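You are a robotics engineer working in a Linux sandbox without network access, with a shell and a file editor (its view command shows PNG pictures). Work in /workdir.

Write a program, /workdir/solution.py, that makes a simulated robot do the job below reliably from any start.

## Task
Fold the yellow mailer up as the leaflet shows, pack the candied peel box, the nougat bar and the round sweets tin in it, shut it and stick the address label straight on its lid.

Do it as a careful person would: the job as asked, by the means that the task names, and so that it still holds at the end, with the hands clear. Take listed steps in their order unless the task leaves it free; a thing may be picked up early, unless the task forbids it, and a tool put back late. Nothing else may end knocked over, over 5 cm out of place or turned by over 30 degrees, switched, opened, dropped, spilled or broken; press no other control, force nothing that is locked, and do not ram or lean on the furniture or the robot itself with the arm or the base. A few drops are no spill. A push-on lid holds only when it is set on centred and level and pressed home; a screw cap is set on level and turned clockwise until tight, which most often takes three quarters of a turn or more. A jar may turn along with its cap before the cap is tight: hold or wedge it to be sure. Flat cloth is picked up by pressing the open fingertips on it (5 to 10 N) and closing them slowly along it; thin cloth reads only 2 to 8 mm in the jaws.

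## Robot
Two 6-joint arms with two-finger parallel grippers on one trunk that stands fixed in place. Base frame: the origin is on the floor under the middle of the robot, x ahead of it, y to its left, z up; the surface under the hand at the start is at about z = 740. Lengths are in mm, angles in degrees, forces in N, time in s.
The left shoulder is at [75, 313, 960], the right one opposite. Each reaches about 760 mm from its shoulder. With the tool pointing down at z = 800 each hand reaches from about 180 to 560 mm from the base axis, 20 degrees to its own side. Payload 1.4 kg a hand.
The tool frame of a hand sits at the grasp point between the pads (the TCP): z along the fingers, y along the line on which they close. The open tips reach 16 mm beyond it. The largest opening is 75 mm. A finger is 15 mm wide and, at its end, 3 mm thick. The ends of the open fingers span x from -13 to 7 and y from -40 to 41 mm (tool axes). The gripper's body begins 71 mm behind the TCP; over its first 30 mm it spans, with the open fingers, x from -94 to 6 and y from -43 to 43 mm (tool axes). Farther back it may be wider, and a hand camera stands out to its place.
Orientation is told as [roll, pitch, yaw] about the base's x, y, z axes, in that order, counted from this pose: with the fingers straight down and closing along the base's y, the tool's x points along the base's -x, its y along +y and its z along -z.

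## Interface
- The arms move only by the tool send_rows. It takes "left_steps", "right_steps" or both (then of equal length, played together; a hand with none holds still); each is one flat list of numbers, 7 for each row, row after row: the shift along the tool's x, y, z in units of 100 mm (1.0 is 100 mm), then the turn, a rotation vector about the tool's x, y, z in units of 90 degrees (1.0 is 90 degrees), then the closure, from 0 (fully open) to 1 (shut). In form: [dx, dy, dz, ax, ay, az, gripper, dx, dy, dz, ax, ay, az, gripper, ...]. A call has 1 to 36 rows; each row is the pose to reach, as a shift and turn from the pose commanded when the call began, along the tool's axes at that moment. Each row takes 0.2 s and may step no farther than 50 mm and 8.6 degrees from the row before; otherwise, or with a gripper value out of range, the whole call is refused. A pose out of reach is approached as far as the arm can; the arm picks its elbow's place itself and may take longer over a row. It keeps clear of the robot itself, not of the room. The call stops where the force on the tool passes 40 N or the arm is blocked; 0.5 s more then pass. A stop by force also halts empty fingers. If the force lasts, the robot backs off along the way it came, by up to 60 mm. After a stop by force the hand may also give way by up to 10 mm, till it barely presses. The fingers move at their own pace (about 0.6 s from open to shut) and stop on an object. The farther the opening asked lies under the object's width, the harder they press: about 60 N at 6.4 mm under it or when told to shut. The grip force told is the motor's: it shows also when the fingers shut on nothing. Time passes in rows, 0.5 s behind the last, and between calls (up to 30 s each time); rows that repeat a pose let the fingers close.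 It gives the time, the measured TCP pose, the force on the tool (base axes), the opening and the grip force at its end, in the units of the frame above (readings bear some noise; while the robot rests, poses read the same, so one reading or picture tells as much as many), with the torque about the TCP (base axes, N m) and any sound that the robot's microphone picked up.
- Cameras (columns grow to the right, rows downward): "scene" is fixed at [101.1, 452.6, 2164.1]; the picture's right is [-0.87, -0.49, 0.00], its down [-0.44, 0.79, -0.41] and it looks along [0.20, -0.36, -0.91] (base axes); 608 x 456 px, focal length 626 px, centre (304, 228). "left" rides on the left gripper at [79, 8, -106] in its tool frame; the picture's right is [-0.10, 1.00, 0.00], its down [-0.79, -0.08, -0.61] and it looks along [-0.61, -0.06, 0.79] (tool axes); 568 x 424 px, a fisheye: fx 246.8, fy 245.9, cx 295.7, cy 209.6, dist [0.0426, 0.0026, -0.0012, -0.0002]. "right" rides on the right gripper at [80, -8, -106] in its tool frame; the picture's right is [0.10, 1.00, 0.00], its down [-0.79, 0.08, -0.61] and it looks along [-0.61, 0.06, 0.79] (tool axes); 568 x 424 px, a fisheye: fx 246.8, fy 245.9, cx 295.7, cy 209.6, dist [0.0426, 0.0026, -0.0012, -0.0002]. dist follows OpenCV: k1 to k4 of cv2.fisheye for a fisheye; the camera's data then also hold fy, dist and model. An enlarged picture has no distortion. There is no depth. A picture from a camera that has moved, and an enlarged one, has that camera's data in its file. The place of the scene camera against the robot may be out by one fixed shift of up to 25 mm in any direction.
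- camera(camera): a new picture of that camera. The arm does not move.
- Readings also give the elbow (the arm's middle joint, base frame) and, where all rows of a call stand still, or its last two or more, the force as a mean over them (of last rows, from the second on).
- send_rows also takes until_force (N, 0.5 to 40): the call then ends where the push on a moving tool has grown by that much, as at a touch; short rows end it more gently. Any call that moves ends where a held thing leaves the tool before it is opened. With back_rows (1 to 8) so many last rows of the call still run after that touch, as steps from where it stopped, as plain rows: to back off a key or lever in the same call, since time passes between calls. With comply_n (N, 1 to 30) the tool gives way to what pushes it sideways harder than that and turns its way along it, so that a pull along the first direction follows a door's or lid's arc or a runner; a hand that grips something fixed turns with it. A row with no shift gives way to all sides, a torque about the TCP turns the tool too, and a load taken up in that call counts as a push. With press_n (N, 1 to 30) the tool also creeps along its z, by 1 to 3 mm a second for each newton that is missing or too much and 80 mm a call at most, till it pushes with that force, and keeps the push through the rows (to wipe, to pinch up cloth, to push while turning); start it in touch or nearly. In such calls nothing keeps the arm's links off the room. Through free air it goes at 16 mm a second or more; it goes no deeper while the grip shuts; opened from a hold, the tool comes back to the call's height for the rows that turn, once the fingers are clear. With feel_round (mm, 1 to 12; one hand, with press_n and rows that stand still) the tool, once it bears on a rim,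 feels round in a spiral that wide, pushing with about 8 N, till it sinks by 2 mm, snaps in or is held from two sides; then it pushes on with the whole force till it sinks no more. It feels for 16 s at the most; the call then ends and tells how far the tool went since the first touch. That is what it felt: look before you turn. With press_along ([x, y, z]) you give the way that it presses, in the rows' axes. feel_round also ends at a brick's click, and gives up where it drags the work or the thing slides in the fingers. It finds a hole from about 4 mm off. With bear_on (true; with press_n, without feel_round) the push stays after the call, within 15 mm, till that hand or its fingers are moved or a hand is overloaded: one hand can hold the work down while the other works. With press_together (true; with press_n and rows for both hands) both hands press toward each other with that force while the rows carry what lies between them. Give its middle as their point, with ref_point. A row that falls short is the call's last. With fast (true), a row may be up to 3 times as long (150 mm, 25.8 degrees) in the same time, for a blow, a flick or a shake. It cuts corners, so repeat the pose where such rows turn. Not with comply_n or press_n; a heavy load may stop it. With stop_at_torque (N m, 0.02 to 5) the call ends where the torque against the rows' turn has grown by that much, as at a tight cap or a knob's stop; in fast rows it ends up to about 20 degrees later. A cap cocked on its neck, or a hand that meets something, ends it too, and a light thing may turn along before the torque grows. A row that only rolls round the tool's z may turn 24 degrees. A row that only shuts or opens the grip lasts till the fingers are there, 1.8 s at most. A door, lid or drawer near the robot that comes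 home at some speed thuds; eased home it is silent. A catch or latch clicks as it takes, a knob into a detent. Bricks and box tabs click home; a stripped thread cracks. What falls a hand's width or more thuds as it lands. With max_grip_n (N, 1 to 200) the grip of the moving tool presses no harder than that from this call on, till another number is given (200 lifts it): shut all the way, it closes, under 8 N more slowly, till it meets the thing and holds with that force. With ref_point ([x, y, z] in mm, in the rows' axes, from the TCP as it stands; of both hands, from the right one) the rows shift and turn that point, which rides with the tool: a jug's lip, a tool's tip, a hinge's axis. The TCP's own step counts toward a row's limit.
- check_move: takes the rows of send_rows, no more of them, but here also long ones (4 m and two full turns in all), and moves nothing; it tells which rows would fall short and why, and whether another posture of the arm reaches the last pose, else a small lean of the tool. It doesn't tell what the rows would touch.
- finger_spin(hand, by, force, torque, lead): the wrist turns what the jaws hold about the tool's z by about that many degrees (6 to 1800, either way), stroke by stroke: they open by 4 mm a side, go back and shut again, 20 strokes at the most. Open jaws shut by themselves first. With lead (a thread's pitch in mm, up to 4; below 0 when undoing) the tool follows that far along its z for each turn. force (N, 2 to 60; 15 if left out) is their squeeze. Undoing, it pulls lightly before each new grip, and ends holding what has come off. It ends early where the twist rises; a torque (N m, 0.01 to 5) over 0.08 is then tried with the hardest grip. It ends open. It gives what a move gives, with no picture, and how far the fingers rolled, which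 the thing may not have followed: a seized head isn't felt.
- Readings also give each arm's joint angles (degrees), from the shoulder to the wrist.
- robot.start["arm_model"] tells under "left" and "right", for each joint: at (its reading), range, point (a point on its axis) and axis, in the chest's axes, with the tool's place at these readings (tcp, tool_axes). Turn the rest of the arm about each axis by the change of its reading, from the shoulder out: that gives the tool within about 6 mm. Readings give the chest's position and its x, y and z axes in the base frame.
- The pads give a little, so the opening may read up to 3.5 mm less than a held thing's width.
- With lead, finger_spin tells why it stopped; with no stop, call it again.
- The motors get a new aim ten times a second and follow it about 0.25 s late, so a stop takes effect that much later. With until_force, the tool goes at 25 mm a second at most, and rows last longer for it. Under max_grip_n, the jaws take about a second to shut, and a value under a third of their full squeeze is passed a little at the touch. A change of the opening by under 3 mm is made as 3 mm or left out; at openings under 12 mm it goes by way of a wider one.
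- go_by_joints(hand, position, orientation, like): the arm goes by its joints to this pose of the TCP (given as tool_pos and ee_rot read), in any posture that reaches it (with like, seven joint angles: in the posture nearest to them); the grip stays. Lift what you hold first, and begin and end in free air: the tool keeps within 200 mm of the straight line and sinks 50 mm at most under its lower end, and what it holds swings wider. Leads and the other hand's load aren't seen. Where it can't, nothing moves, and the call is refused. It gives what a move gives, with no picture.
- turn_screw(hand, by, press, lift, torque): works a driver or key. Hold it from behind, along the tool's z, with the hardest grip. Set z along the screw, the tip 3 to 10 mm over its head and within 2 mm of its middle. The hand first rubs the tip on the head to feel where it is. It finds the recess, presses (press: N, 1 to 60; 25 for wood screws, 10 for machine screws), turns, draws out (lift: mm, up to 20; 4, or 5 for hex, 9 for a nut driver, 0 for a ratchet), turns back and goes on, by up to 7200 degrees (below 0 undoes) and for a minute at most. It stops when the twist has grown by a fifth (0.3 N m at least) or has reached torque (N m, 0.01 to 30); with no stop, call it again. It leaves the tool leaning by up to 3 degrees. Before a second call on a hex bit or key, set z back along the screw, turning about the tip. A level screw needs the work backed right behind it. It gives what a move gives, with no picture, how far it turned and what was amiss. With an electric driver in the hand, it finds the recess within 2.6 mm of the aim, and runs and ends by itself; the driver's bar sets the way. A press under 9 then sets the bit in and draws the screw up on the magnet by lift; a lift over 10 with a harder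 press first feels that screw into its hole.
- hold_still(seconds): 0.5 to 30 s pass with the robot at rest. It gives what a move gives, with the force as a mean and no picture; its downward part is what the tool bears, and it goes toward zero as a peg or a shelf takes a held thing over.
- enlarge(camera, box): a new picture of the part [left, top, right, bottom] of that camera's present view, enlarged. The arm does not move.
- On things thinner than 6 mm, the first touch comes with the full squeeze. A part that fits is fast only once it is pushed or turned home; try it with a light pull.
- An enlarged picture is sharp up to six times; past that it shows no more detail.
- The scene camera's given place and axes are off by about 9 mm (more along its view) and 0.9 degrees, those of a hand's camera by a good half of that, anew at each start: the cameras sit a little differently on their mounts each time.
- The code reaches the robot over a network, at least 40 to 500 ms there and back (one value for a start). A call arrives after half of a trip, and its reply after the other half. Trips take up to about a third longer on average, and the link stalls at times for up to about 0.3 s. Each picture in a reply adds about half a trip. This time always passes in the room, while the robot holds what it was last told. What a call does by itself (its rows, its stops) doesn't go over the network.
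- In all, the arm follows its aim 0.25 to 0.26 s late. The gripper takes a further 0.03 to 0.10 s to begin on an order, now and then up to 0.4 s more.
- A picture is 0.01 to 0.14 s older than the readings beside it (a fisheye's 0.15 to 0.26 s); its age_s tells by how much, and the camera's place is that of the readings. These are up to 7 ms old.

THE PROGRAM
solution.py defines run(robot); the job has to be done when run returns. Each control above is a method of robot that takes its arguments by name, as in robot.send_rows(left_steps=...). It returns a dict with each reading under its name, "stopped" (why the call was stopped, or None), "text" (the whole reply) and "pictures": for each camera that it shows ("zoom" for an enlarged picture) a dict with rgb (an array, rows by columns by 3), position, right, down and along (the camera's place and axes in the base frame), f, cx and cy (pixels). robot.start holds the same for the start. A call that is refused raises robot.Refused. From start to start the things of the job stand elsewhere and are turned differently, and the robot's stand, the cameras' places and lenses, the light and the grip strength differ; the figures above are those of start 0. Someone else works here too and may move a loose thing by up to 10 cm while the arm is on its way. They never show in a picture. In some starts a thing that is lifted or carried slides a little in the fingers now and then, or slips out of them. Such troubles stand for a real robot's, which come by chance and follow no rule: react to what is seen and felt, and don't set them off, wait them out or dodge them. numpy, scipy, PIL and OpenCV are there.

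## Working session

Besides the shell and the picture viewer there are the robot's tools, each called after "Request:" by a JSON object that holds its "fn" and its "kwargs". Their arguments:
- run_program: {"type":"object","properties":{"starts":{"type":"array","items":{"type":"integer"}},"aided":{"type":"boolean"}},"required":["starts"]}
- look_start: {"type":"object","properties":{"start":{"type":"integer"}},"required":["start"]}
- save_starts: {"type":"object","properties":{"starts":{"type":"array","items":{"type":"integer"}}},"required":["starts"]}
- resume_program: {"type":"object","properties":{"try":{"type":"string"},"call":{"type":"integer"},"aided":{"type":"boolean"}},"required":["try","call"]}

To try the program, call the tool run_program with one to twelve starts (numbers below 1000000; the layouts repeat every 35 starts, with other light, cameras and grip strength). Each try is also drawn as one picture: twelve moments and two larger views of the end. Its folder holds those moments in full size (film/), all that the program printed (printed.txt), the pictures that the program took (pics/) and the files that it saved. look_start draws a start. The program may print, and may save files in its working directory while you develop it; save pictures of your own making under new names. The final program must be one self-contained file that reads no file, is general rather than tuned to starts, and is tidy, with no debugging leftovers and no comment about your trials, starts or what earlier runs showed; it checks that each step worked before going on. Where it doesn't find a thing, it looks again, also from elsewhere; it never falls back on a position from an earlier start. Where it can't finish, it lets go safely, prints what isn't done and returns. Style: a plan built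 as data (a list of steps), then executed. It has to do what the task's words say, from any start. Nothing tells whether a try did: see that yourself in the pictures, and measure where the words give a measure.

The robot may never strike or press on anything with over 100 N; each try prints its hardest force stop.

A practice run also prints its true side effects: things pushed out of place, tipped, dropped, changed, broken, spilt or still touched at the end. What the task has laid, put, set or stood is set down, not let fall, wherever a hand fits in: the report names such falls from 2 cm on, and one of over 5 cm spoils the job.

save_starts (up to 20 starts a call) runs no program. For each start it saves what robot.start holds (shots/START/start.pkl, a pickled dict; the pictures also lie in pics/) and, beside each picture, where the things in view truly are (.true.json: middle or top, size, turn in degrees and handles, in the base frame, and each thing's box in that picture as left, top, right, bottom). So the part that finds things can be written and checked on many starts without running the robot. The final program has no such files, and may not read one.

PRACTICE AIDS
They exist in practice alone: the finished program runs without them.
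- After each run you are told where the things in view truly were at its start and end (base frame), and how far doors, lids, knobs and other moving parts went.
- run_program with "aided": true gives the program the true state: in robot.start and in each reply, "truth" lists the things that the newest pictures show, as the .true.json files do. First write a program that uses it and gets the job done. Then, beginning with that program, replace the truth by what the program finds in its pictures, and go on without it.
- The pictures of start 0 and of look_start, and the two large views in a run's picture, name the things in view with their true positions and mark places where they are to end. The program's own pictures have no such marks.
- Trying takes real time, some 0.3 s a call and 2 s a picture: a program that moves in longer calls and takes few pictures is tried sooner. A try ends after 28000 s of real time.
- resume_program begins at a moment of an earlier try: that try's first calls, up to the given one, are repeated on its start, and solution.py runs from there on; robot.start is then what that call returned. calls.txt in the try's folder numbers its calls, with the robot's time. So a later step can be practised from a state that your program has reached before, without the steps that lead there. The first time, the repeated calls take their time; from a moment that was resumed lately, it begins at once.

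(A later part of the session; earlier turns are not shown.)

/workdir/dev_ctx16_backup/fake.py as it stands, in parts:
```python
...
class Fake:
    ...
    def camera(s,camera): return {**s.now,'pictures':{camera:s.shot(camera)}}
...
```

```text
truly, at the end (base frame, mm): nougat bar middle [398.0, 23.0, 768.0], turned -64.0 degrees; address label middle [417.0, 3.0, 814.0], turned -64.0 degrees; order board middle [422.0, 529.0, 744.0], turned 60.0 degrees; label feeder middle [424.0, -260.0, 777.0], turned -76.0 degrees; yellow mailer left wall top middle [369.0, 97.0, 815.0], turned to 88.8 degrees (shut 90.0, open 0.0); yellow mailer left outer wall middle [367.0, 100.0, 778.0], turned to 89.6 degrees (shut 90.0, open 0.0)
truly, parts that move: yellow mailer right front ear turns from 90 (shut) to 0 (open) degrees: -0 at the start, -5.4 to 163.6 on the way, 89.7 at the end; yellow mailer front wall turns from 90 (shut) to 0 (open) degrees: 0 at the start, 0 to 138.7 on the way, 89.3 at the end; yellow mailer right outer wall turns from 90 (shut) to 0 (open) degrees: -0 at the start, -0 to 90.4 on the way, 89.6 at the end; yellow mailer right wall top turns from 90 (shut) to 0 (open) degrees: 0 at the start, -0.4 to 91.5 on the way, 90.3 at the end; yellow mailer right inner wall turns from 90 (shut) to 0 (open) degrees: 0 at the start, 0 to 133.2 on the way, 89.1 at the end; yellow mailer left front ear turns from 90 (shut) to 0 (open) degrees: -0 at the start, -5.4 to 170.8 on the way, 89.9 at the end; yellow mailer right back ear turns from 90 (shut) to 0 (open) degrees: 0 at the start, -8 to 161.6 on the way, 89.5 at the end; yellow mailer back wall turns from 90 (shut) to 0 (open) degrees: -0 at the start, -0 to 140.1 on the way, 91 at the end
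The mailer is folded, packed, shut and labelled.

start 24: the program ran to its end; ended at 1146 s after 583 calls; force stops 0; side effects: none; picture: runs/083_start24/film.png
truly, at the start (base frame, mm): yellow mailer middle [415.0, -22.0, 741.0], turned -100.0 degrees; candied peel box middle [518.0, 396.0, 757.0], turned -22.0 degrees; yellow mailer inside top [419.0, -23.0, 743.0], turned -100.0 degrees; nougat bar middle [543.0, 473.0, 757.0], turned -15.0 degrees; round sweets tin middle [494.0, 320.0, 757.0], turned -18.0 degrees; address label middle [360.0, -373.0, 815.0], turned -69.0 degrees; label feeder middle [400.0, -358.0, 777.0], turned -69.0 degrees; yellow mailer right inner wall middle [381.0, -223.0, 741.0], turned to 0.0 degrees (shut 90.0, open 0.0); yellow mailer right wall top middle [387.0, -185.0, 741.0], turned to 0.0 degrees (shut 90.0, open 0.0); yellow mailer right outer wall middle [394.0, -145.0, 741.0], turned to -0.0 degrees (shut 90.0, open 0.0); yellow mailer right front ear middle [309.0, -114.0, 741.0], turned to -0.0 degrees (shut 90.0, open 0.0); order board middle [518.0, 396.0, 744.0], turned -18.0 degrees; yellow mailer right back ear middle [485.0, -145.0, 741.0], turned to 0.0 degrees (shut 90.0, open 0.0); yellow mailer right lid wing middle [574.0, -155.0, 741.0], turned to 0.0 degrees (shut 90.0, open 0.0)
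truly, at the end (base frame, mm): yellow mailer middle [421.0, 15.0, 741.0], turned -65.0 degrees; nougat bar middle [414.0, 14.0, 768.0], turned -66.0 degrees; address label middle [433.0, -2.0, 814.0], turned -66.0 degrees; label feeder middle [400.0, -358.0, 777.0], turned -69.0 degrees; order board middle [519.0, 397.0, 744.0], turned -18.0 degrees; yellow mailer left wall top middle [385.0, 92.0, 815.0], turned to 89.6 degrees (shut 90.0, open 0.0)
truly, parts that move: yellow mailer right inner wall turns from 90 (shut) to 0 (open) degrees: 0 at the start, 0 to 133.2 on the way, 90 at the end; yellow mailer right wall top turns from 90 (shut) to 0 (open) degrees: 0 at the start, -0.4 to 90.2 on the way, 89.5 at the end; yellow mailer right outer wall turns from 90 (shut) to 0 (open) degrees: -0 at the start, -0 to 90.4 on the way, 89.6 at the end; yellow mailer right front ear turns from 90 (shut) to 0 (open) degrees: -0 at the start, -5.1 to 162.8 on the way, 89.5 at the end; yellow mailer right back ear turns from 90 (shut) to 0 (open) degrees: 0 at the start, -7.7 to 154.5 on the way, 89.5 at the end; yellow mailer right lid wing turns from 90 (shut) to 0 (open) degrees: 0 at the start, 0 to 155.3 on the way, 91.3 at the end; yellow mailer left inner wall turns from 90 (shut) to 0 (open) degrees: 0 at the start, 0 to 125.4 on the way, 89.8 at the end; yellow mailer left outer wall turns from 90 (shut) to 0 (open) degrees: -0 at the start, -0 to 90.3 on the way, 89.6 at the end
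The mailer is folded, packed, shut and labelled.

start 25: the program ran to its end; ended at 1190 s after 534 calls; force stops 0; side effects: none; picture: runs/083_start25/film.png
truly, at the start (base frame, mm): yellow mailer middle [331.0, 108.0, 741.0], turned -107.0 degrees; candied peel box middle [380.0, 434.0, 757.0], turned 76.0 degrees; yellow mailer inside top [335.0, 107.0, 743.0], turned -107.0 degrees; nougat bar middle [302.0, 447.0, 757.0], turned 83.0 degrees; round sweets tin middle [459.0, 420.0, 757.0], turned 80.0 degrees; address label middle [321.0, -322.0, 815.0], turned -104.0 degrees; yellow mailer right outer wall middle [294.0, -12.0, 741.0], turned to -0.0 degrees (shut 90.0, open 0.0); yellow mailer right front ear middle [214.0, 30.0, 741.0], turned to -0.0 degrees (shut 90.0, open 0.0); yellow mailer right wall top middle [283.0, -50.0, 741.0], turned to 0.0 degrees (shut 90.0, open 0.0); yellow mailer right inner wall middle [271.0, -87.0, 741.0], turned to 0.0 degrees (shut 90.0, open 0.0); yellow mailer front wall middle [244.0, 134.0, 741.0], turned to 0.0 degrees (shut 90.0, open 0.0); yellow mailer right back ear middle [384.0, -22.0, 741.0], turned to 0.0 degrees (shut 90.0, open 0.0); yellow mailer back wall middle [417.0, 81.0, 741.0], turned to -0.0 degrees (shut 90.0, open 0.0); yellow mailer right lid wing middle [471.0, -44.0, 741.0], turned to 0.0 degrees (shut 90.0, open 0.0); yellow mailer left front ear middle [277.0, 238.0, 741.0], turned to -0.0 degrees (shut 90.0, open 0.0); yellow mailer left outer wall middle [367.0, 227.0, 741.0], turned to -0.0 degrees (shut 90.0, open 0.0)
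truly, at the end (base frame, mm): yellow mailer middle [395.0, 16.0, 741.0], turned -90.0 degrees; nougat bar middle [386.0, 23.0, 768.0], turned -91.0 degrees; address label middle [396.0, -6.0, 814.0], turned -90.0 degrees; order board middle [381.0, 434.0, 744.0], turned 80.0 degrees; label feeder middle [362.0, -332.0, 777.0], turned -104.0 degrees; yellow mailer left wall top middle [396.0, 101.0, 815.0], turned to 89.8 degrees (shut 90.0, open 0.0); yellow mailer left outer wall middle [396.0, 104.0, 778.0], turned to 89.6 degrees (shut 90.0, open 0.0)
truly, parts that move: yellow mailer right outer wall turns from 90 (shut) to 0 (open) degrees: -0 at the start, -0.1 to 90.4 on the way, 89.6 at the end; yellow mailer right front ear turns from 90 (shut) to 0 (open) degrees: -0 at the start, -4.5 to 162.6 on the way, 89.7 at the end; yellow mailer right wall top turns from 90 (shut) to 0 (open) degrees: 0 at the start, -0.5 to 90.7 on the way, 90.4 at the end; yellow mailer right inner wall turns from 90 (shut) to 0 (open) degrees: 0 at the start, 0 to 133.9 on the way, 89 at the end; yellow mailer front wall turns from 90 (shut) to 0 (open) degrees: 0 at the start, 0 to 138.1 on the way, 89.3 at the end; yellow mailer right back ear turns from 90 (shut) to 0 (open) degrees: 0 at the start, -9.4 to 162.7 on the way, 89.5 at the end; yellow mailer back wall turns from 90 (shut) to 0 (open) degrees: -0 at the start, -0 to 140.8 on the way, 91 at the end; yellow mailer right lid wing turns from 90 (shut) to 0 (open) degrees: 0 at the start, 0 to 154.2 on the way, 91 at the end
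The mailer is folded, packed, shut and labelled.

start 26: the program ran to its end; ended at 1187 s after 558 calls; force stops 0; side effects: none; picture: runs/083_start26/film.png
truly, at the start (base frame, mm): yellow mailer middle [436.0, -41.0, 741.0], turned -85.0 degrees; candied peel box middle [450.0, 369.0, 757.0], turned 126.0 degrees; yellow mailer inside top [440.0, -41.0, 743.0], turned -85.0 degrees; nougat bar middle [388.0, 318.0, 757.0], turned 133.0 degrees; round sweets tin middle [511.0, 421.0, 757.0], turned 130.0 degrees; address label middle [434.0, -393.0, 815.0], turned -92.0 degrees; yellow mailer front wall middle [346.0, -49.0, 741.0], turned to 0.0 degrees (shut 90.0, open 0.0); yellow mailer right front ear middle [356.0, -157.0, 741.0], turned to -0.0 degrees (shut 90.0, open 0.0); yellow mailer left front ear middle [338.0, 60.0, 741.0], turned to -0.0 degrees (shut 90.0, open 0.0); yellow mailer right outer wall middle [446.0, -166.0, 741.0], turned to -0.0 degrees (shut 90.0, open 0.0); yellow mailer left outer wall middle [426.0, 83.0, 741.0], turned to -0.0 degrees (shut 90.0, open 0.0); yellow mailer right wall top middle [449.0, -206.0, 741.0], turned to 0.0 degrees (shut 90.0, open 0.0); yellow mailer left wall top middle [422.0, 123.0, 741.0], turned to 0.0 degrees (shut 90.0, open 0.0); yellow mailer right inner wall middle [452.0, -245.0, 741.0], turned to 0.0 degrees (shut 90.0, open 0.0); yellow mailer back wall middle [526.0, -34.0, 741.0], turned to -0.0 degrees (shut 90.0, open 0.0); order board middle [450.0, 369.0, 744.0], turned 130.0 degrees
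truly, at the end (base frame, mm): yellow mailer middle [394.0, 17.0, 741.0], turned -90.0 degrees; nougat bar middle [384.0, 28.0, 768.0], turned 90.0 degrees; address label middle [397.0, -2.0, 814.0], turned -89.0 degrees; label feeder middle [477.0, -394.0, 777.0], turned -92.0 degrees; order board middle [450.0, 369.0, 744.0], turned 130.0 degrees; yellow mailer left wall top middle [393.0, 102.0, 815.0], turned to 89.5 degrees (shut 90.0, open 0.0); yellow mailer left front ear middle [363.0, 102.0, 777.0], turned to 89.5 degrees (shut 90.0, open 0.0); yellow mailer left outer wall middle [393.0, 106.0, 778.0], turned to 89.6 degrees (shut 90.0, open 0.0)
truly, parts that move: yellow mailer front wall turns from 90 (shut) to 0 (open) degrees: 0 at the start, 0 to 138.2 on the way, 89.3 at the end; yellow mailer right front ear turns from 90 (shut) to 0 (open) degrees: -0 at the start, -4.7 to 162.5 on the way, 89.5 at the end; yellow mailer left front ear turns from 90 (shut) to 0 (open) degrees: -0 at the start, -4.7 to 161.9 on the way, 89.5 at the end; yellow mailer right outer wall turns from 90 (shut) to 0 (open) degrees: -0 at the start, -0 to 90.4 on the way, 89.6 at the end; yellow mailer left outer wall turns from 90 (shut) to 0 (open) degrees: -0 at the start, -0 to 90.4 on the way, 89.6 at the end; yellow mailer right wall top turns from 90 (shut) to 0 (open) degrees: 0 at the start, -0.4 to 90.3 on the way, 90.1 at the end; yellow mailer left wall top turns from 90 (shut) to 0 (open) degrees: 0 at the start, -0.4 to 91.2 on the way, 89.5 at the end; yellow mailer right inner wall turns from 90 (shut) to 0 (open) degrees: 0 at the start, 0 to 133.5 on the way, 89.3 at the end
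The mailer is folded, packed, shut and labelled.

start 27: the program ran to its end; ended at 1297 s after 563 calls; force stops 0; side effects: none; picture: runs/083_start27/film.png
truly, at the start (base frame, mm): yellow mailer middle [453.0, 24.0, 741.0], turned -59.0 degrees; candied peel box middle [426.0, 418.0, 757.0], turned 124.0 degrees; yellow mailer inside top [456.0, 26.0, 743.0], turned -59.0 degrees; nougat bar middle [363.0, 368.0, 757.0], turned 131.0 degrees; round sweets tin middle [489.0, 467.0, 757.0], turned 128.0 degrees; address label middle [362.0, -387.0, 815.0], turned -73.0 degrees; label feeder middle [403.0, -375.0, 777.0], turned -73.0 degrees; yellow mailer left inner wall middle [347.0, 199.0, 741.0], turned to 0.0 degrees (shut 90.0, open 0.0); yellow mailer left wall top middle [368.0, 165.0, 741.0], turned to 0.0 degrees (shut 90.0, open 0.0); order board middle [426.0, 418.0, 744.0], turned 128.0 degrees; yellow mailer left outer wall middle [388.0, 131.0, 741.0], turned to -0.0 degrees (shut 90.0, open 0.0); yellow mailer left back ear middle [473.0, 163.0, 741.0], turned to 0.0 degrees (shut 90.0, open 0.0); yellow mailer left lid wing middle [552.0, 205.0, 741.0], turned to 0.0 degrees (shut 90.0, open 0.0); yellow mailer left front ear middle [320.0, 71.0, 741.0], turned to -0.0 degrees (shut 90.0, open 0.0); yellow mailer back wall middle [530.0, 71.0, 741.0], turned to -0.0 degrees (shut 90.0, open 0.0); yellow mailer lid middle [606.0, 117.0, 741.0], turned to -0.0 degrees (shut 90.0, open 0.0)
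truly, at the end (base frame, mm): yellow mailer middle [418.0, 18.0, 741.0], turned -65.0 degrees; nougat bar middle [408.0, 27.0, 768.0], turned 115.0 degrees; address label middle [430.0, -1.0, 814.0], turned -65.0 degrees; label feeder middle [403.0, -375.0, 777.0], turned -73.0 degrees; order board middle [427.0, 418.0, 744.0], turned 128.0 degrees; yellow mailer left wall top middle [382.0, 96.0, 815.0], turned to 88.8 degrees (shut 90.0, open 0.0); yellow mailer left outer wall middle [380.0, 99.0, 778.0], turned to 89.6 degrees (shut 90.0, open 0.0)
truly, parts that move: yellow mailer left inner wall turns from 90 (shut) to 0 (open) degrees: 0 at the start, 0 to 125.8 on the way, 90.6 at the end; yellow mailer left wall top turns from 90 (shut) to 0 (open) degrees: 0 at the start, -0.6 to 91.1 on the way, 88.8 at the end; yellow mailer left outer wall turns from 90 (shut) to 0 (open) degrees: -0 at the start, -0 to 90.3 on the way, 89.6 at the end; yellow mailer left back ear turns from 90 (shut) to 0 (open) degrees: 0 at the start, -7.9 to 150.3 on the way, 89.5 at the end; yellow mailer left lid wing turns from 90 (shut) to 0 (open) degrees: 0 at the start, 0 to 152.5 on the way, 90 at the end; yellow mailer left front ear turns from 90 (shut) to 0 (open) degrees: -0 at the start, -6.7 to 167.2 on the way, 89.8 at the end; yellow mailer back wall turns from 90 (shut) to 0 (open) degrees: -0 at the start, -0 to 140.1 on the way, 91 at the end; yellow mailer lid turns from 90 (shut) to 0 (open) degrees: -0 at the start, -2.5 to 91.5 on the way, 91.5 at the end
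The mailer is folded, packed, shut and labelled.

start 28: the program ran to its end; ended at 377 s after 176 calls; force stops 0; side effects: none; picture: runs/083_start28/film.png
truly, at the start (base frame, mm): yellow mailer middle [323.0, 4.0, 741.0], turned -80.0 degrees; candied peel box middle [435.0, 417.0, 757.0], turned -11.0 degrees; yellow mailer inside top [327.0, 5.0, 743.0], turned -80.0 degrees; nougat bar middle [445.0, 496.0, 757.0], turned -4.0 degrees; round sweets tin middle [425.0, 338.0, 757.0], turned -7.0 degrees; address label middle [387.0, -367.0, 815.0], turned -65.0 degrees; yellow mailer front wall middle [234.0, -12.0, 741.0], turned to 0.0 degrees (shut 90.0, open 0.0); yellow mailer right front ear middle [255.0, -119.0, 741.0], turned to -0.0 degrees (shut 90.0, open 0.0); yellow mailer right outer wall middle [345.0, -119.0, 741.0], turned to -0.0 degrees (shut 90.0, open 0.0); yellow mailer right wall top middle [352.0, -158.0, 741.0], turned to 0.0 degrees (shut 90.0, open 0.0); yellow mailer back wall middle [412.0, 20.0, 741.0], turned to -0.0 degrees (shut 90.0, open 0.0); yellow mailer left front ear middle [216.0, 95.0, 741.0], turned to -0.0 degrees (shut 90.0, open 0.0); yellow mailer right back ear middle [430.0, -87.0, 741.0], turned to 0.0 degrees (shut 90.0, open 0.0); yellow mailer left outer wall middle [300.0, 127.0, 741.0], turned to -0.0 degrees (shut 90.0, open 0.0); yellow mailer right inner wall middle [360.0, -197.0, 741.0], turned to 0.0 degrees (shut 90.0, open 0.0); yellow mailer left back ear middle [391.0, 127.0, 741.0], turned to 0.0 degrees (shut 90.0, open 0.0)
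truly, at the end (base frame, mm): yellow mailer middle [323.0, 4.0, 741.0], turned -80.0 degrees; candied peel box middle [435.0, 417.0, 757.0], turned -11.0 degrees; yellow mailer inside top [327.0, 5.0, 743.0], turned -80.0 degrees; nougat bar middle [445.0, 496.0, 757.0], turned -4.0 degrees; round sweets tin middle [425.0, 338.0, 757.0], turned -7.0 degrees; address label middle [387.0, -367.0, 815.0], turned -65.0 degrees; label feeder middle [425.0, -349.0, 777.0], turned -65.0 degrees; order board middle [435.0, 417.0, 744.0], turned -7.0 degrees; yellow mailer left inner wall middle [286.0, 205.0, 741.0], turned to 0.0 degrees (shut 90.0, open 0.0); yellow mailer right inner wall middle [360.0, -197.0, 741.0], turned to 0.0 degrees (shut 90.0, open 0.0); yellow mailer left wall top middle [293.0, 166.0, 741.0], turned to 0.0 degrees (shut 90.0, open 0.0); yellow mailer right wall top middle [352.0, -158.0, 741.0], turned to 0.0 degrees (shut 90.0, open 0.0); yellow mailer right front ear middle [255.0, -119.0, 741.0], turned to -0.0 degrees (shut 90.0, open 0.0); yellow mailer right outer wall middle [345.0, -119.0, 741.0], turned to -0.0 degrees (shut 90.0, open 0.0); yellow mailer left outer wall middle [300.0, 127.0, 741.0], turned to -0.0 degrees (shut 90.0, open 0.0); yellow mailer left front ear middle [216.0, 95.0, 741.0], turned to -0.0 degrees (shut 90.0, open 0.0)
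truly, parts that move: yellow mailer front wall turns from 90 (shut) to 0 (open) degrees: 0 at the start, 0 to 0 on the way, 0 at the end; yellow mailer right front ear turns from 90 (shut) to 0 (open) degrees: -0 at the start, -0 to -0 on the way, -0 at the end; yellow mailer right outer wall turns from 90 (shut) to 0 (open) degrees: -0 at the start, -0 to -0 on the way, -0 at the end; yellow mailer right wall top turns from 90 (shut) to 0 (open) degrees: 0 at the start, 0 to 0 on the way, 0 at the end; yellow mailer back wall turns from 90 (shut) to 0 (open) degrees: -0 at the start, -0 to -0 on the way, -0 at the end; yellow mailer left front ear turns from 90 (shut) to 0 (open) degrees: -0 at the start, -0 to -0 on the way, -0 at the end; yellow mailer right back ear turns from 90 (shut) to 0 (open) degrees: 0 at the start, 0 to 0 on the way, 0 at the end; yellow mailer left outer wall turns from 90 (shut) to 0 (open) degrees: -0 at the start, -0 to -0 on the way, -0 at the end
Could not calibrate the arms on the flat mailer: it did not work in 4 tries. Not done: calibrate the arms on the flat mailer; find room for folding; lift the left side flap; lift the right side flap; lift the front wall; lift the back wall; fold the back wall up; make room at the front wall; fold the front wall up; hold the base down; fold the left front ear in; fold the left back ear in; set the walls upright; roll and lock the left side wall; fold the right front ear in; fold the right back ear in; roll and lock the right side wall; set the lid upright; pack the round sweets tin; pack the candied peel box; pack the nougat bar; hold the lid upright; fold the tuck flap in; fold the lid's right wing in; hold the front wall; let go of the lid; fold the lid's left wing in; let go of the front wall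; tuck the lid in; press the lid home; lay the address label on the lid; press the label down

start 29: the program ran to its end; ended at 1233 s after 576 calls; force stops 0; side effects: none; picture: runs/083_start29/film.png
truly, at the start (base frame, mm): yellow mailer middle [310.0, -18.0, 742.0], turned -111.0 degrees; candied peel box middle [374.0, 350.0, 758.0], turned 32.0 degrees; yellow mailer inside top [314.0, -19.0, 743.0], turned -111.0 degrees; nougat bar middle [326.0, 415.0, 758.0], turned 39.0 degrees; round sweets tin middle [421.0, 286.0, 758.0], turned 36.0 degrees; address label middle [301.0, -368.0, 815.0], turned -103.0 degrees; yellow mailer front wall middle [226.0, 14.0, 741.0], turned to 0.0 degrees (shut 90.0, open 0.0); yellow mailer left inner wall middle [383.0, 172.0, 741.0], turned to -0.0 degrees (shut 90.0, open 0.0); yellow mailer right outer wall middle [265.0, -135.0, 742.0], turned to -0.0 degrees (shut 90.0, open 0.0); yellow mailer right front ear middle [188.0, -88.0, 741.0], turned to -0.0 degrees (shut 90.0, open 0.0); yellow mailer left wall top middle [369.0, 136.0, 742.0], turned to -0.0 degrees (shut 90.0, open 0.0); yellow mailer back wall middle [395.0, -51.0, 742.0], turned to -0.0 degrees (shut 90.0, open 0.0); yellow mailer left front ear middle [266.0, 116.0, 741.0], turned to -0.0 degrees (shut 90.0, open 0.0); order board middle [374.0, 350.0, 745.0], turned 36.0 degrees; yellow mailer right wall top middle [251.0, -172.0, 742.0], turned to 0.0 degrees (shut 90.0, open 0.0); yellow mailer left outer wall middle [355.0, 99.0, 742.0], turned to 0.0 degrees (shut 90.0, open 0.0)
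truly, at the end (base frame, mm): yellow mailer middle [392.0, 16.0, 741.0], turned -90.0 degrees; nougat bar middle [383.0, 18.0, 768.0], turned -91.0 degrees; address label middle [393.0, -3.0, 814.0], turned -90.0 degrees; label feeder middle [343.0, -378.0, 777.0], turned -103.0 degrees; order board middle [374.0, 350.0, 744.0], turned 36.0 degrees; yellow mailer left wall top middle [392.0, 102.0, 815.0], turned to 89.2 degrees (shut 90.0, open 0.0); blue t-shirt middle [641.0, -400.0, 776.0], its own corners (two of the hem, then the upper outer ends) [[562.0, -405.0, 745.0], [634.0, -397.0, 745.0], [690.0, -499.0, 745.0], [586.0, -324.0, 745.0]], the middle of its top edge [725.0, -423.0, 749.0], 20% lying open
truly, parts that move: yellow mailer front wall turns from 90 (shut) to 0 (open) degrees: 0 at the start, 0 to 138.8 on the way, 89.3 at the end; yellow mailer left inner wall turns from 90 (shut) to 0 (open) degrees: -0 at the start, -0 to 127.3 on the way, 90.3 at the end; yellow mailer right outer wall turns from 90 (shut) to 0 (open) degrees: -0 at the start, -0.1 to 90.4 on the way, 89.6 at the end; yellow mailer right front ear turns from 90 (shut) to 0 (open) degrees: -0 at the start, -5.7 to 163.5 on the way, 89.6 at the end; yellow mailer left wall top turns from 90 (shut) to 0 (open) degrees: -0 at the start, -0.4 to 90.9 on the way, 89.2 at the end; yellow mailer back wall turns from 90 (shut) to 0 (open) degrees: -0 at the start, -0 to 140.1 on the way, 91 at the end; yellow mailer left front ear turns from 90 (shut) to 0 (open) degrees: -0 at the start, -5.7 to 169.6 on the way, 89.5 at the end; yellow mailer right wall top turns from 90 (shut) to 0 (open) degrees: 0 at the start, -0.3 to 90 on the way, 89.8 at the end
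The mailer is folded, packed, shut and labelled.

start 30: the program ran to its end; ended at 929 s after 393 calls; force stops 0; side effects: parcel sweets was dropped, not set down; round sweets tin was let fall 10 cm into its place; picture: runs/083_start30/film.png
truly, at the start (base frame, mm): yellow mailer middle [380.0, -89.0, 741.0], turned -116.0 degrees; candied peel box middle [397.0, 297.0, 757.0], turned -65.0 degrees; yellow mailer inside top [384.0, -90.0, 743.0], turned -116.0 degrees; nougat bar middle [467.0, 336.0, 757.0], turned -58.0 degrees; round sweets tin middle [327.0, 258.0, 757.0], turned -61.0 degrees; address label middle [372.0, -456.0, 815.0], turned -62.0 degrees; yellow mailer front wall middle [299.0, -49.0, 741.0], turned to 0.0 degrees (shut 90.0, open 0.0); yellow mailer right front ear middle [252.0, -148.0, 741.0], turned to -0.0 degrees (shut 90.0, open 0.0); yellow mailer right outer wall middle [325.0, -201.0, 741.0], turned to -0.0 degrees (shut 90.0, open 0.0); yellow mailer right wall top middle [308.0, -237.0, 741.0], turned to 0.0 degrees (shut 90.0, open 0.0); yellow mailer back wall middle [462.0, -128.0, 741.0], turned to -0.0 degrees (shut 90.0, open 0.0); yellow mailer right back ear middle [413.0, -226.0, 741.0], turned to 0.0 degrees (shut 90.0, open 0.0); yellow mailer left front ear middle [348.0, 48.0, 741.0], turned to -0.0 degrees (shut 90.0, open 0.0); yellow mailer right inner wall middle [291.0, -272.0, 741.0], turned to 0.0 degrees (shut 90.0, open 0.0); yellow mailer left outer wall middle [435.0, 24.0, 741.0], turned to -0.0 degrees (shut 90.0, open 0.0); yellow mailer left back ear middle [508.0, -30.0, 741.0], turned to 0.0 degrees (shut 90.0, open 0.0)
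truly, at the end (base frame, mm): yellow mailer middle [386.0, 19.0, 741.0], turned -90.0 degrees; candied peel box middle [397.0, 297.0, 757.0], turned -65.0 degrees; yellow mailer inside top [390.0, 19.0, 743.0], turned -90.0 degrees; nougat bar middle [467.0, 336.0, 757.0], turned -58.0 degrees; round sweets tin middle [366.0, 162.0, 749.0], turned -33.0 degrees; address label middle [372.0, -456.0, 815.0], turned -62.0 degrees; label feeder middle [410.0, -436.0, 777.0], turned -62.0 degrees; order board middle [397.0, 297.0, 744.0], turned -61.0 degrees; yellow mailer left lid wing middle [442.0, 124.0, 866.0], turned to 1.2 degrees (shut 90.0, open 0.0); yellow mailer left wall top middle [386.0, 105.0, 815.0], turned to 87.8 degrees (shut 90.0, open 0.0); yellow mailer left outer wall middle [386.0, 108.0, 778.0], turned to 89.6 degrees (shut 90.0, open 0.0)
truly, parts that move: yellow mailer front wall turns from 90 (shut) to 0 (open) degrees: 0 at the start, 0 to 139.4 on the way, 89.1 at the end; yellow mailer right front ear turns from 90 (shut) to 0 (open) degrees: -0 at the start, -6.6 to 162.9 on the way, 89.5 at the end; yellow mailer right outer wall turns from 90 (shut) to 0 (open) degrees: -0 at the start, -0.1 to 90.4 on the way, 89.6 at the end; yellow mailer right wall top turns from 90 (shut) to 0 (open) degrees: 0 at the start, -0.4 to 90 on the way, 89.3 at the end; yellow mailer back wall turns from 90 (shut) to 0 (open) degrees: -0 at the start, -0 to 139.5 on the way, 89.1 at the end; yellow mailer right back ear turns from 90 (shut) to 0 (open) degrees: 0 at the start, -6.7 to 166.3 on the way, 89.5 at the end; yellow mailer left front ear turns from 90 (shut) to 0 (open) degrees: -0 at the start, -6.6 to 160.8 on the way, 89.5 at the end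; yellow mailer right inner wall turns from 90 (shut) to 0 (open) degrees: 0 at the start, 0 to 133.3 on the way, 90.1 at the end
Could not pack the round sweets tin: it did not work in 4 tries. Not done: pack the round sweets tin; pack the candied peel box; pack the nougat bar; hold the lid upright; fold the tuck flap in; fold the lid's right wing in; hold the front wall; let go of the lid; fold the lid's left wing in; let go of the front wall; tuck the lid in; press the lid home; lay the address label on the lid; press the label down

start 31: the program ran to its end; ended at 1167 s after 607 calls; force stops 0; side effects: none; picture: runs/083_start31/film.png
truly, at the start (base frame, mm): yellow mailer middle [372.0, 105.0, 741.0], turned -73.0 degrees; candied peel box middle [358.0, 527.0, 757.0], turned 151.0 degrees; yellow mailer inside top [376.0, 107.0, 743.0], turned -73.0 degrees; nougat bar middle [325.0, 454.0, 757.0], turned 158.0 degrees; round sweets tin middle [391.0, 600.0, 757.0], turned 155.0 degrees; address label middle [438.0, -205.0, 815.0], turned -123.0 degrees; yellow mailer front wall middle [286.0, 79.0, 741.0], turned to 0.0 degrees (shut 90.0, open 0.0); yellow mailer left inner wall middle [312.0, 300.0, 741.0], turned to 0.0 degrees (shut 90.0, open 0.0); yellow mailer right front ear middle [319.0, -25.0, 741.0], turned to -0.0 degrees (shut 90.0, open 0.0); yellow mailer left wall top middle [324.0, 263.0, 741.0], turned to 0.0 degrees (shut 90.0, open 0.0); yellow mailer left front ear middle [255.0, 183.0, 741.0], turned to -0.0 degrees (shut 90.0, open 0.0); yellow mailer left outer wall middle [336.0, 225.0, 741.0], turned to -0.0 degrees (shut 90.0, open 0.0); yellow mailer right outer wall middle [409.0, -14.0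, 741.0], turned to -0.0 degrees (shut 90.0, open 0.0); yellow mailer left back ear middle [425.0, 236.0, 741.0], turned to 0.0 degrees (shut 90.0, open 0.0); order board middle [358.0, 527.0, 744.0], turned 155.0 degrees; yellow mailer right wall top middle [421.0, -52.0, 741.0], turned to 0.0 degrees (shut 90.0, open 0.0)
truly, at the end (base frame, mm): yellow mailer middle [401.0, 8.0, 741.0], turned -92.0 degrees; address label middle [405.0, -8.0, 814.0], turned -91.0 degrees; order board middle [358.0, 527.0, 744.0], turned 155.0 degrees; label feeder middle [474.0, -228.0, 777.0], turned -123.0 degrees; yellow mailer left wall top middle [404.0, 93.0, 815.0], turned to 89.3 degrees (shut 90.0, open 0.0); yellow mailer left front ear middle [374.0, 94.0, 777.0], turned to 89.5 degrees (shut 90.0, open 0.0); yellow mailer left outer wall middle [405.0, 96.0, 778.0], turned to 89.6 degrees (shut 90.0, open 0.0)
truly, parts that move: yellow mailer front wall turns from 90 (shut) to 0 (open) degrees: 0 at the start, 0 to 138.8 on the way, 89.3 at the end; yellow mailer left inner wall turns from 90 (shut) to 0 (open) degrees: 0 at the start, 0 to 124.9 on the way, 90.1 at the end; yellow mailer right front ear turns from 90 (shut) to 0 (open) degrees: -0 at the start, -5.6 to 163.3 on the way, 89.6 at the end; yellow mailer left wall top turns from 90 (shut) to 0 (open) degrees: 0 at the start, -0.3 to 91.6 on the way, 89.3 at the end; yellow mailer left front ear turns from 90 (shut) to 0 (open) degrees: -0 at the start, -5.6 to 165.4 on the way, 89.5 at the end; yellow mailer left outer wall turns from 90 (shut) to 0 (open) degrees: -0 at the start, -0 to 90.8 on the way, 89.6 at the end; yellow mailer right outer wall turns from 90 (shut) to 0 (open) degrees: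 -0 at the start, -0 to 90.4 on the way, 89.6 at the end; yellow mailer left back ear turns from 90 (shut) to 0 (open) degrees: 0 at the start, -1.1 to 147.4 on the way, 89.5 at the end
The mailer is folded, packed, shut and labelled.
```

```bash
cd /workdir && sed -n '/^    def route/,$p' dev/ctl.py; tail -75 runs/083_start30/calls.txt | cut -c1-200 | head -60
```

```text
    def route(self, hand, *poses):
        """Poses on the way through these ones, with the joints turning evenly between them."""
        joints = [arm_joints(hand, T) for T in (self.arm[hand].goal, *poses)]
        if any(q is None for q in joints):
            raise Trouble(f'the {hand} arm is too short for its path')
        return [arm_frames(hand, a + (b - a) * t)[2] for a, b in zip(joints, joints[1:]) for t in np.linspace(0, 1, 9)[1:]]

    def look(self, camera, box=None):
        """A new picture, with the camera where it truly is. A parked arm that is in the scene camera's way swings aside for it."""
        aside = [h for h in HANDS if camera == 'scene' and self.swing[h] and self.arm[h].parked]
        if aside:
            self.move(250, 2, **{h: self.route(h, swung(h, self.swing[h])) for h in aside})
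        if box is None:
            view = View(self.robot.camera(camera=camera)['pictures'][camera])
        else:
            view = View(self.robot.enlarge(camera=camera, box=[int(x) for x in box])['pictures']['zoom'])
        if aside:
            self.move(250, **{h: self.route(h, park_pose(h)) for h in aside})
        if camera == 'scene':
            view.pose = self.scene.pose.copy()
        else:
            arm = self.arm[camera]
            view.pose = arm.pose @ arm.told_mount @ arm.mount
        return view

    def zoom(self, points, margin=10):
        """The scene camera's picture of the part where these points lie."""
        px = self.scene.project(points)
        height, width = self.scene.rgb.shape[:2]
        low, high = np.clip(px.min(0) - margin, 0, [width - 40, height - 40]), np.clip(px.max(0) + margin, 40, [width, height])
        return self.look('scene', [*low, *high])


def tool_pose(tip, along, straight):
    """Tool pose with the fingertips' middle at `tip`, the fingers `along`, and their straight edge (the camera's side) toward `straight`."""
    z = np.asarray(along, float) / np.linalg.norm(along)
    x = np.asarray(straight, float) - z * (np.asarray(straight, float) @ z)
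    x /= np.linalg.norm(x)
    return rigid(np.array([x, np.cross(z, x), z]).T, np.asarray(tip, float) - 16 * z)


def park_pose(hand):
    return tool_pose([230, -470 * SIDE[hand], 960], [0, 0, -1], [-1, 0, 0])


def swung(hand, angle, reach=0., lean=0.):
    """The parking pose, turned outward round the shoulder."""
    shoulder = np.array([60, -300 * SIDE[hand], 0])
    T = hand_pose(apply(park_pose(hand), TIP) + [reach, 0, 20] - shoulder, [-1, 0, 0], -lean)
    return rigid(rot([0, 0, 1], -SIDE[hand] * angle), shoulder) @ T


def hiding(hand, T, eye, middle=(400, 0, TABLE), half=(220, 270)):
    """How much of an arm with its tool at T lies between an eye and a level patch: the table's middle, if no other is given."""
    joints = np.vstack([arm_frames(hand, arm_joints(hand, T))[0], T[:3, 3]])
    rays = np.vstack([np.linspace(a, b, 6) for a, b in zip(joints, joints[1:])]) - eye
    shadows = eye[:2] + rays[:, :2] * (middle[2] - eye[2]) / rays[:, 2:]
    return np.sum(np.all(np.abs(shadows - middle[:2]) < half, axis=1))


def survey_poses(arm, blank):
    """Poses from which a hand's camera sees the flat blank, with the joints well spread."""
    s, poses = SIDE[arm.hand], [park_pose(arm.hand)]
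    out = blank[:3, 3] - [60, -300 * s, TABLE]
    out /= np.linalg.norm(out)
    across = np.cross([0, 0, s], out)
    for ahead, aside, height, lean, tilt, spin in [
            (-70, -60, 150, 0, 0, -40), (-110, 10, 90, 35, -20, -10), (-20, -70, 80, 25, 30, 50),
            (20, 0, 110, 10, 0, 0), (40, 60, 90, 40, 15, 30), (-40, 80, 100, 15, -25, -45),
            (-60, 20, 70, 50, 20, -20), (-30, -30, 130, 0, -10, 80)]:
        R = rot(out, -s * tilt) @ rot(np.cross(out, [0, 0, 1]), lean) @ rot([0, 0, s], spin)
        tip = blank[:3, 3] + ahead * out + aside * across + [0, 0, height]
        nearer = (tool_pose(tip - back * out, R @ [0, 0, -1], R @ -out) for back in (0, 30, 60))
        poses += [T for T in nearer if min(arm.margin(between(poses[-1], T, t)) for t in (0.25, 0.5, 0.75, 1)) > 8][:1]
    return poses[1:]


def calibrate(rig, blank, sights, tips):
    """Fit both arms' errors, the hand cameras' mounts and the blank's pose to what the cameras saw."""
    loads = [gravity(h, q) for h, q, _, _ in sights]
    usual = np.r_[np.zeros(6), [.1, .1, .8, .8], .25, np.zeros(6)]
    spread = np.r_[np.full(6, 2.), [.08, .15, .6, .6], .1, [4, 4, 10, .7, .7, .7]]

    def unpack(x):
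        for h, part in zip(HANDS, x[3:].reshape(2, -1)):
            arm, p = rig.arm[h], usual + spread * part
            arm.offset, arm.flex, arm.play, arm.mount = p[:6], np.r_[0, p[6:10], 0], p[10], twist(p[11:])
        return blank @ twist([x[0] * 20, x[1] * 20, 0, 0, 0, x[2] * 1.5])

    def misfits(x):
        T, out = unpack(x), []
        for (h, q, slack, camera), load in zip(sights, loads):
            arm = rig.arm[h]
            model = arm_frames(h, q + arm.offset + arm.flex * load - np.eye(6)[0] * arm.play * slack)[2]
            out.append(untwist(inv(model) @ T @ camera @ inv(arm.told_mount @ arm.mount)))
        return np.array(out)

    def errors(x):
        out = [np.ravel(misfits(x) / [1.2, 1.2, 1.2, .3, .3, .3]), x]
        for h, view, points, px in tips:
            arm = rig.arm[h]
            out.append(np.ravel(view.project(points, arm.told_mount @ arm.mount) - px) / 1.)
        return np.concatenate(out)

    x = least_squares(errors, np.zeros(3 + 2 * len(usual)), loss='soft_l1', f_scale=2., max_nfev=12).x
    return unpack(x), np.linalg.norm(misfits(x)[:, :3], axis=1)


def survey(rig):
    """Find the flat blank, and use it as a target to calibrate the arms and the cameras; tells whether it lay still and was seen well."""
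    rig.reach(220, 30, **{h: park_pose(h) for h in HANDS})
    view = rig.look('scene')
    blank = find_blank(view)
    rig.scene.pose = fit_camera(view, blank, (8, 4, 2))[0]
    view = rig.zoom(apply(blank, BLANK))
    rig.scene.pose, _, met = fit_camera(view, blank, (6, 3, 2))
    sights, tips = [], []
    for h in HANDS:
        arm, closeups = rig.arm[h], []
        for T in survey_poses(arm, blank):
            rig.move(220, 4, **{h: T})
            raw = View(rig.robot.camera(camera=h)['pictures'][h])
            arm.told_mount = inv(arm.reading) @ raw.told
            pose, misfit, seen = fit_camera(raw, blank, (40, 25, 12, 6, 3, 2))
            if seen.sum() > 70 and np.median(np.abs(misfit)) < 0.7:
                sights.append((h, arm.q.copy(), arm.slack, inv(blank) @ pose))
            if len(closeups) < 3:
                closeups.append(View(rig.robot.enlarge(camera=h, box=[206, 130, 386, 260])['pictures']['zoom']))
        close = closeups[0]
        close.pose, close.bright = arm.told_mount, np.max([c.bright for c in closeups], 0)
        found = fingertips(close, np.eye(4), arm.width)
        if found:
            tips.append((h, close, *found))
        rig.trim(h)
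        rig.move(220, **{h: [rigid(p=[0, 0, 40]) @ between(arm.goal, park_pose(h), 0.4), park_pose(h)]})
    view = rig.zoom(apply(blank, BLANK))
    pose, _, still = fit_camera(view, blank, (6, 3, 2))
    shift = np.abs(view.project(apply(blank, BLANK), pose) - view.project(apply(blank, BLANK))).max()
    log('survey', met.sum(), still.sum(), shift, len(sights))
    if shift > 3 or still.sum() < 0.7 * met.sum() or min(sum(s[0] == h for s in sights) for h in HANDS) < 3:
        return False
    placed, misfit = calibrate(rig, blank, sights, tips)
    if misfit.max() > 12:
        placed, misfit = calibrate(rig, blank, [sight for sight, off in zip(sights, misfit) if off < 12], tips)
    rig.scene.pose = placed @ inv(blank) @ rig.scene.pose
    for arm in rig.arm.values():
        arm.goal = arm.pose
    rig.box = placed
    rig.debug = dict(sights=sights, tips=[(h, a, b) for h, _, a, b in tips], misfit=misfit)
    return True


def hand_pose(tip, straight, u=0., v=0., point=TIP):
    """Tool pose with its `point` at `tip` and its body leaning by these angles toward +u and +v."""
    T = tool_pose(tip, [-np.tan(np.radians(u)), -np.tan(np.radians(v)), -1], straight)
    return T @ rigid(p=TIP - np.asarray(point))


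def aim(tip, side, lean, azimuth=0., roll=0., point=TIP):
    """Tool pose with its `point` at `tip`, leaning toward that side (1: +u) and from there by `azimuth` toward +v; its camera is toward
    the robot, and `roll` turns the camera up."""
    R = rot([0, 0, side], azimuth) @ rot([0, side, 0], lean) @ rot([0, 0, -side], roll)
    return tool_pose(tip, R @ [0, 0, -1], R @ [0, -1, 0]) @ rigid(p=TIP - np.asarray(point))
319 764.9 s send_rows
320 766.2 s hold_still
321 766.5 s camera
322 769.2 s send_rows
323 770.8 s send_rows
324 775.0 s send_rows
325 777.3 s send_rows
326 780.7 s send_rows
327 781.0 s enlarge
328 784.6 s send_rows
329 787.0 s send_rows
330 788.2 s send_rows
331 789.5 s send_rows
332 790.7 s send_rows
333 794.2 s send_rows
334 795.8 s send_rows
335 798.0 s send_rows
336 798.3 s enlarge
337 798.9 s enlarge
338 801.9 s send_rows
339 802.2 s enlarge
340 804.5 s enlarge
341 809.4 s send_rows
342 809.7 s enlarge
343 814.0 s send_rows
344 814.3 s camera
345 818.9 s send_rows
346 819.2 s camera
347 823.5 s send_rows
348 823.8 s camera
349 830.5 s send_rows
350 832.2 s send_rows
351 833.5 s hold_still
352 833.8 s camera
353 836.2 s send_rows
354 841.3 s send_rows
355 841.6 s enlarge
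356 843.9 s enlarge
357 848.8 s send_rows
358 849.1 s enlarge
359 854.0 s send_rows
360 854.3 s camera
361 859.2 s send_rows
362 859.5 s camera
363 863.8 s send_rows
364 864.1 s camera
365 870.5 s send_rows
366 872.2 s send_rows
367 873.5 s hold_still
368 873.8 s camera
369 876.3 s send_rows
370 881.1 s send_rows
371 881.4 s enlarge
372 883.5 s enlarge
373 888.3 s send_rows
374 888.6 s enlarge
375 893.2 s send_rows
376 893.5 s camera
377 898.1 s send_rows
378 898.5 s camera
```

View /workdir/runs/083_start30/film.png

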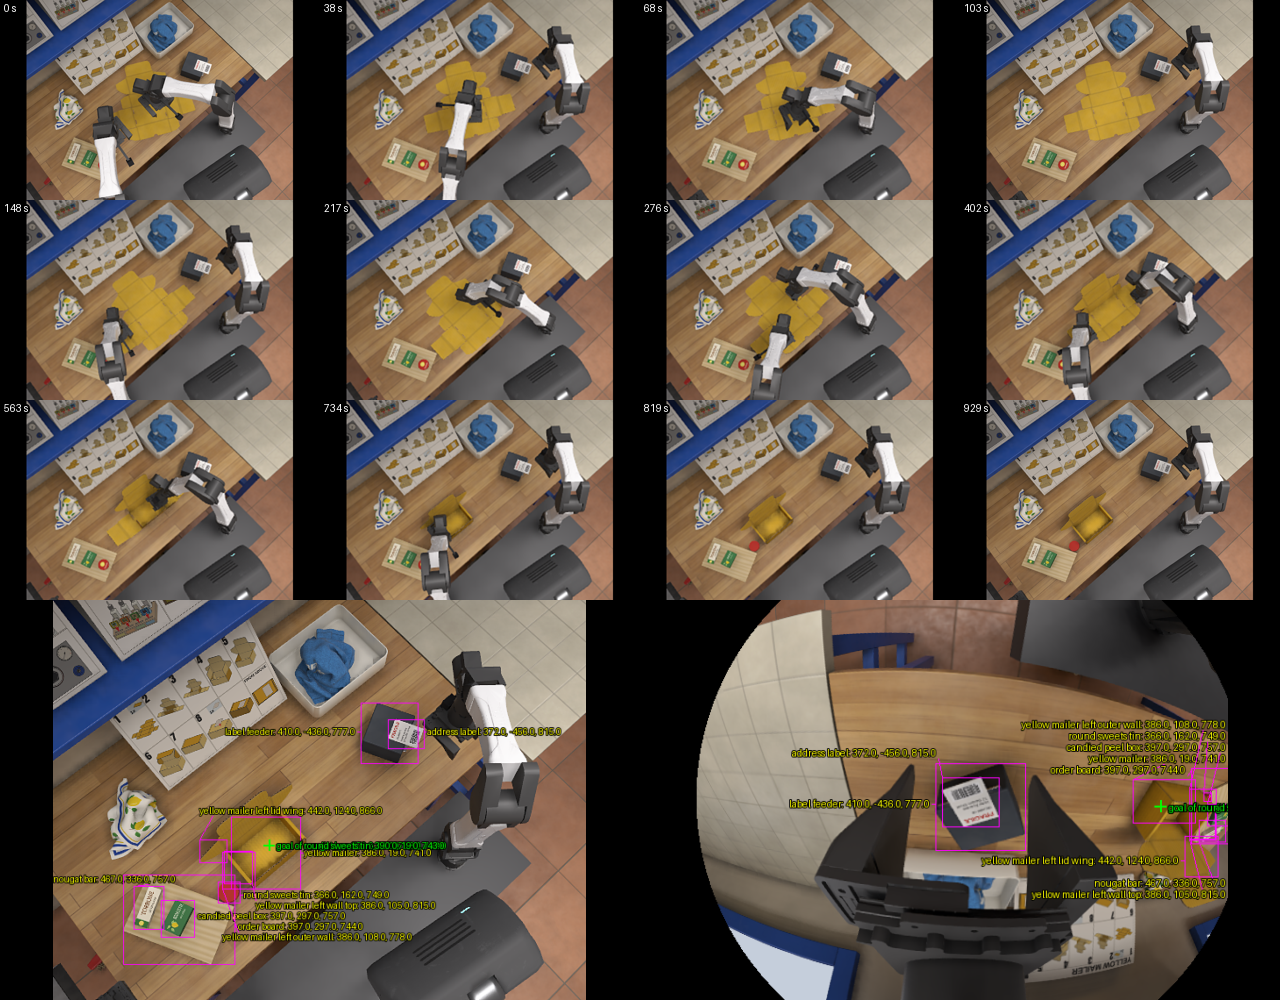

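```bash
cd /workdir && sed -n '/^312 /,/^330 /p' runs/083_start30/calls.txt | cut -c1-250; grep '!' runs/083_start30/calls.txt | cut -c1-200 | tail -5; ls runs/083_start30/pics | grep png | awk -F_ '$1>310 && $1<345' | tr '\n' ' '; ls runs/083_start28/pics | grep png | head -30 | tr '\n' ' '; cat > /tmp/probe.py <<'E'
def run(robot):
    s=robot.start
    print({k:v for k,v in s.items() if k.startswith('left_')})
    r=robot.camera(camera='left')
    for t in r['truth']:
        if 'tin' in str(t.get('name')): print(t)
E
cp /tmp/probe.py solution.py
```

```text
312 750.9 s enlarge
313 753.1 s enlarge
314 758.1 s send_rows
315 759.8 s send_rows
316 761.0 s send_rows
317 762.3 s hold_still
318 762.6 s camera
319 764.9 s send_rows
320 766.2 s hold_still
321 766.5 s camera
322 769.2 s send_rows
323 770.8 s send_rows
324 775.0 s send_rows
325 777.3 s send_rows
326 780.7 s send_rows
327 781.0 s enlarge
328 784.6 s send_rows
329 787.0 s send_rows
330 788.2 s send_rows
323_zoom.png 324_zoom.png 000_left.png 000_right.png 000_scene.png 004_scene.png 008_zoom.png 012_left.png 013_zoom.png 015_left.png 017_zoom.png 020_left.png 021_zoom.png 024_left.png 026_left.png 029_left.png 032_left.png 036_right.png 037_zoom.png 040_right.png 041_zoom.png 043_right.png 045_zoom.png 047_right.png 051_zoom.png 056_scene.png 060_zoom.png 064_left.png 065_zoom.png 067_left.png 068_zoom.png 071_left.png 
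```

Request:
{"fn": "resume_program", "kwargs": {"try": "083_start30", "call": 327, "aided": true}}

```text
start 30: the program ran to its end; ended at 782 s after 1 calls; force stops 0; side effects: parcel sweets is still touched; picture: runs/084_start30/film.png
truly, at the start (base frame, mm): yellow mailer middle [380.0, -89.0, 741.0], turned -116.0 degrees; candied peel box middle [397.0, 297.0, 757.0], turned -65.0 degrees; yellow mailer inside top [384.0, -90.0, 743.0], turned -116.0 degrees; nougat bar middle [467.0, 336.0, 757.0], turned -58.0 degrees; round sweets tin middle [327.0, 258.0, 757.0], turned -61.0 degrees; address label middle [372.0, -456.0, 815.0], turned -62.0 degrees; yellow mailer front wall middle [299.0, -49.0, 741.0], turned to 0.0 degrees (shut 90.0, open 0.0); yellow mailer right front ear middle [252.0, -148.0, 741.0], turned to -0.0 degrees (shut 90.0, open 0.0); yellow mailer right outer wall middle [325.0, -201.0, 741.0], turned to -0.0 degrees (shut 90.0, open 0.0); yellow mailer right wall top middle [308.0, -237.0, 741.0], turned to 0.0 degrees (shut 90.0, open 0.0); yellow mailer back wall middle [462.0, -128.0, 741.0], turned to -0.0 degrees (shut 90.0, open 0.0); yellow mailer right back ear middle [413.0, -226.0, 741.0], turned to 0.0 degrees (shut 90.0, open 0.0); yellow mailer left front ear middle [348.0, 48.0, 741.0], turned to -0.0 degrees (shut 90.0, open 0.0); yellow mailer right inner wall middle [291.0, -272.0, 741.0], turned to 0.0 degrees (shut 90.0, open 0.0); yellow mailer left outer wall middle [435.0, 24.0, 741.0], turned to -0.0 degrees (shut 90.0, open 0.0); yellow mailer left back ear middle [508.0, -30.0, 741.0], turned to 0.0 degrees (shut 90.0, open 0.0)
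truly, at the end (base frame, mm): yellow mailer middle [386.0, 19.0, 741.0], turned -90.0 degrees; candied peel box middle [397.0, 297.0, 757.0], turned -65.0 degrees; yellow mailer inside top [390.0, 19.0, 743.0], turned -90.0 degrees; nougat bar middle [467.0, 336.0, 757.0], turned -58.0 degrees; round sweets tin middle [368.0, 234.0, 857.0], turned 17.0 degrees; address label middle [372.0, -456.0, 815.0], turned -62.0 degrees; yellow mailer left lid wing middle [442.0, 124.0, 866.0], turned to 1.2 degrees (shut 90.0, open 0.0); order board middle [397.0, 297.0, 744.0], turned -61.0 degrees; yellow mailer left wall top middle [386.0, 105.0, 815.0], turned to 87.9 degrees (shut 90.0, open 0.0); yellow mailer left outer wall middle [386.0, 108.0, 778.0], turned to 89.6 degrees (shut 90.0, open 0.0); yellow mailer left front ear middle [355.0, 105.0, 777.0], turned to 89.5 degrees (shut 90.0, open 0.0); yellow mailer left inner wall middle [386.0, 101.0, 779.0], turned to 91.6 degrees (shut 90.0, open 0.0); yellow mailer lid middle [443.0, 20.0, 867.0], turned to -1.1 degrees (shut 90.0, open 0.0); yellow mailer front wall middle [331.0, 19.0, 778.0], turned to 89.1 degrees (shut 90.0, open 0.0); yellow mailer tuck flap middle [447.0, 20.0, 952.0], turned to -0.7 degrees (shut 90.0, open 0.0); yellow mailer back wall middle [441.0, 20.0, 778.0], turned to 89.0 degrees (shut 90.0, open 0.0)
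truly, parts that move: yellow mailer front wall turns from 90 (shut) to 0 (open) degrees: 0 at the start, 0 to 139.4 on the way, 89.1 at the end; yellow mailer right front ear turns from 90 (shut) to 0 (open) degrees: -0 at the start, -6.6 to 162.9 on the way, 89.5 at the end; yellow mailer right outer wall turns from 90 (shut) to 0 (open) degrees: -0 at the start, -0.1 to 90.4 on the way, 89.6 at the end; yellow mailer right wall top turns from 90 (shut) to 0 (open) degrees: 0 at the start, -0.4 to 90 on the way, 89.4 at the end; yellow mailer back wall turns from 90 (shut) to 0 (open) degrees: -0 at the start, -0 to 139.5 on the way, 89 at the end; yellow mailer right back ear turns from 90 (shut) to 0 (open) degrees: 0 at the start, -6.7 to 166.3 on the way, 89.5 at the end; yellow mailer left front ear turns from 90 (shut) to 0 (open) degrees: -0 at the start, -6.6 to 160.8 on the way, 89.5 at the end; yellow mailer right inner wall turns from 90 (shut) to 0 (open) degrees: 0 at the start, 0 to 133.3 on the way, 90.1 at the end
{'left_tool_pos': [365.8, 236.5, 863.7], 'left_ee_rot': [-9.3, -24.3, 4.1], 'left_force': [2.5, -0.3, 0.1], 'left_wrist_torque': [-0.02, 0.04, -0.04], 'left_grip_width': 52.1, 'left_grasp_force': 6.2, 'left_joint angles': [8.0, 1.9, 0.0, 131.8, 20.8, 85.8, 11.0], 'left_elbow': [88.1, 295.9, 1223.9]}
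{'name': 'round sweets tin', 'centre': [368.0, 234.0, 857.0], 'size': [53.0, 53.0, 17.0], 'yaw': 17.0, 'tilt': 9, 'foot_top_z': [843.0, 870.0]}
```

```bash
cd /workdir && ls runs/084_start30/pics; cat > solution.py <<'E'
def run(robot):
    s=robot.start
    print(s['text'][:900])
    r=robot.camera(camera='scene')
    for t in r['truth']:
        if 'tin' in str(t.get('name')): print(t)
E
cp runs/084_start30/pics/$(ls runs/084_start30/pics | grep left.png | tail -1) pics/t.png; grep -l "dropped\|let fall" runs/*/*.txt | head
```

```text
377_zoom.json
377_zoom.png
378_left.json
378_left.png
```

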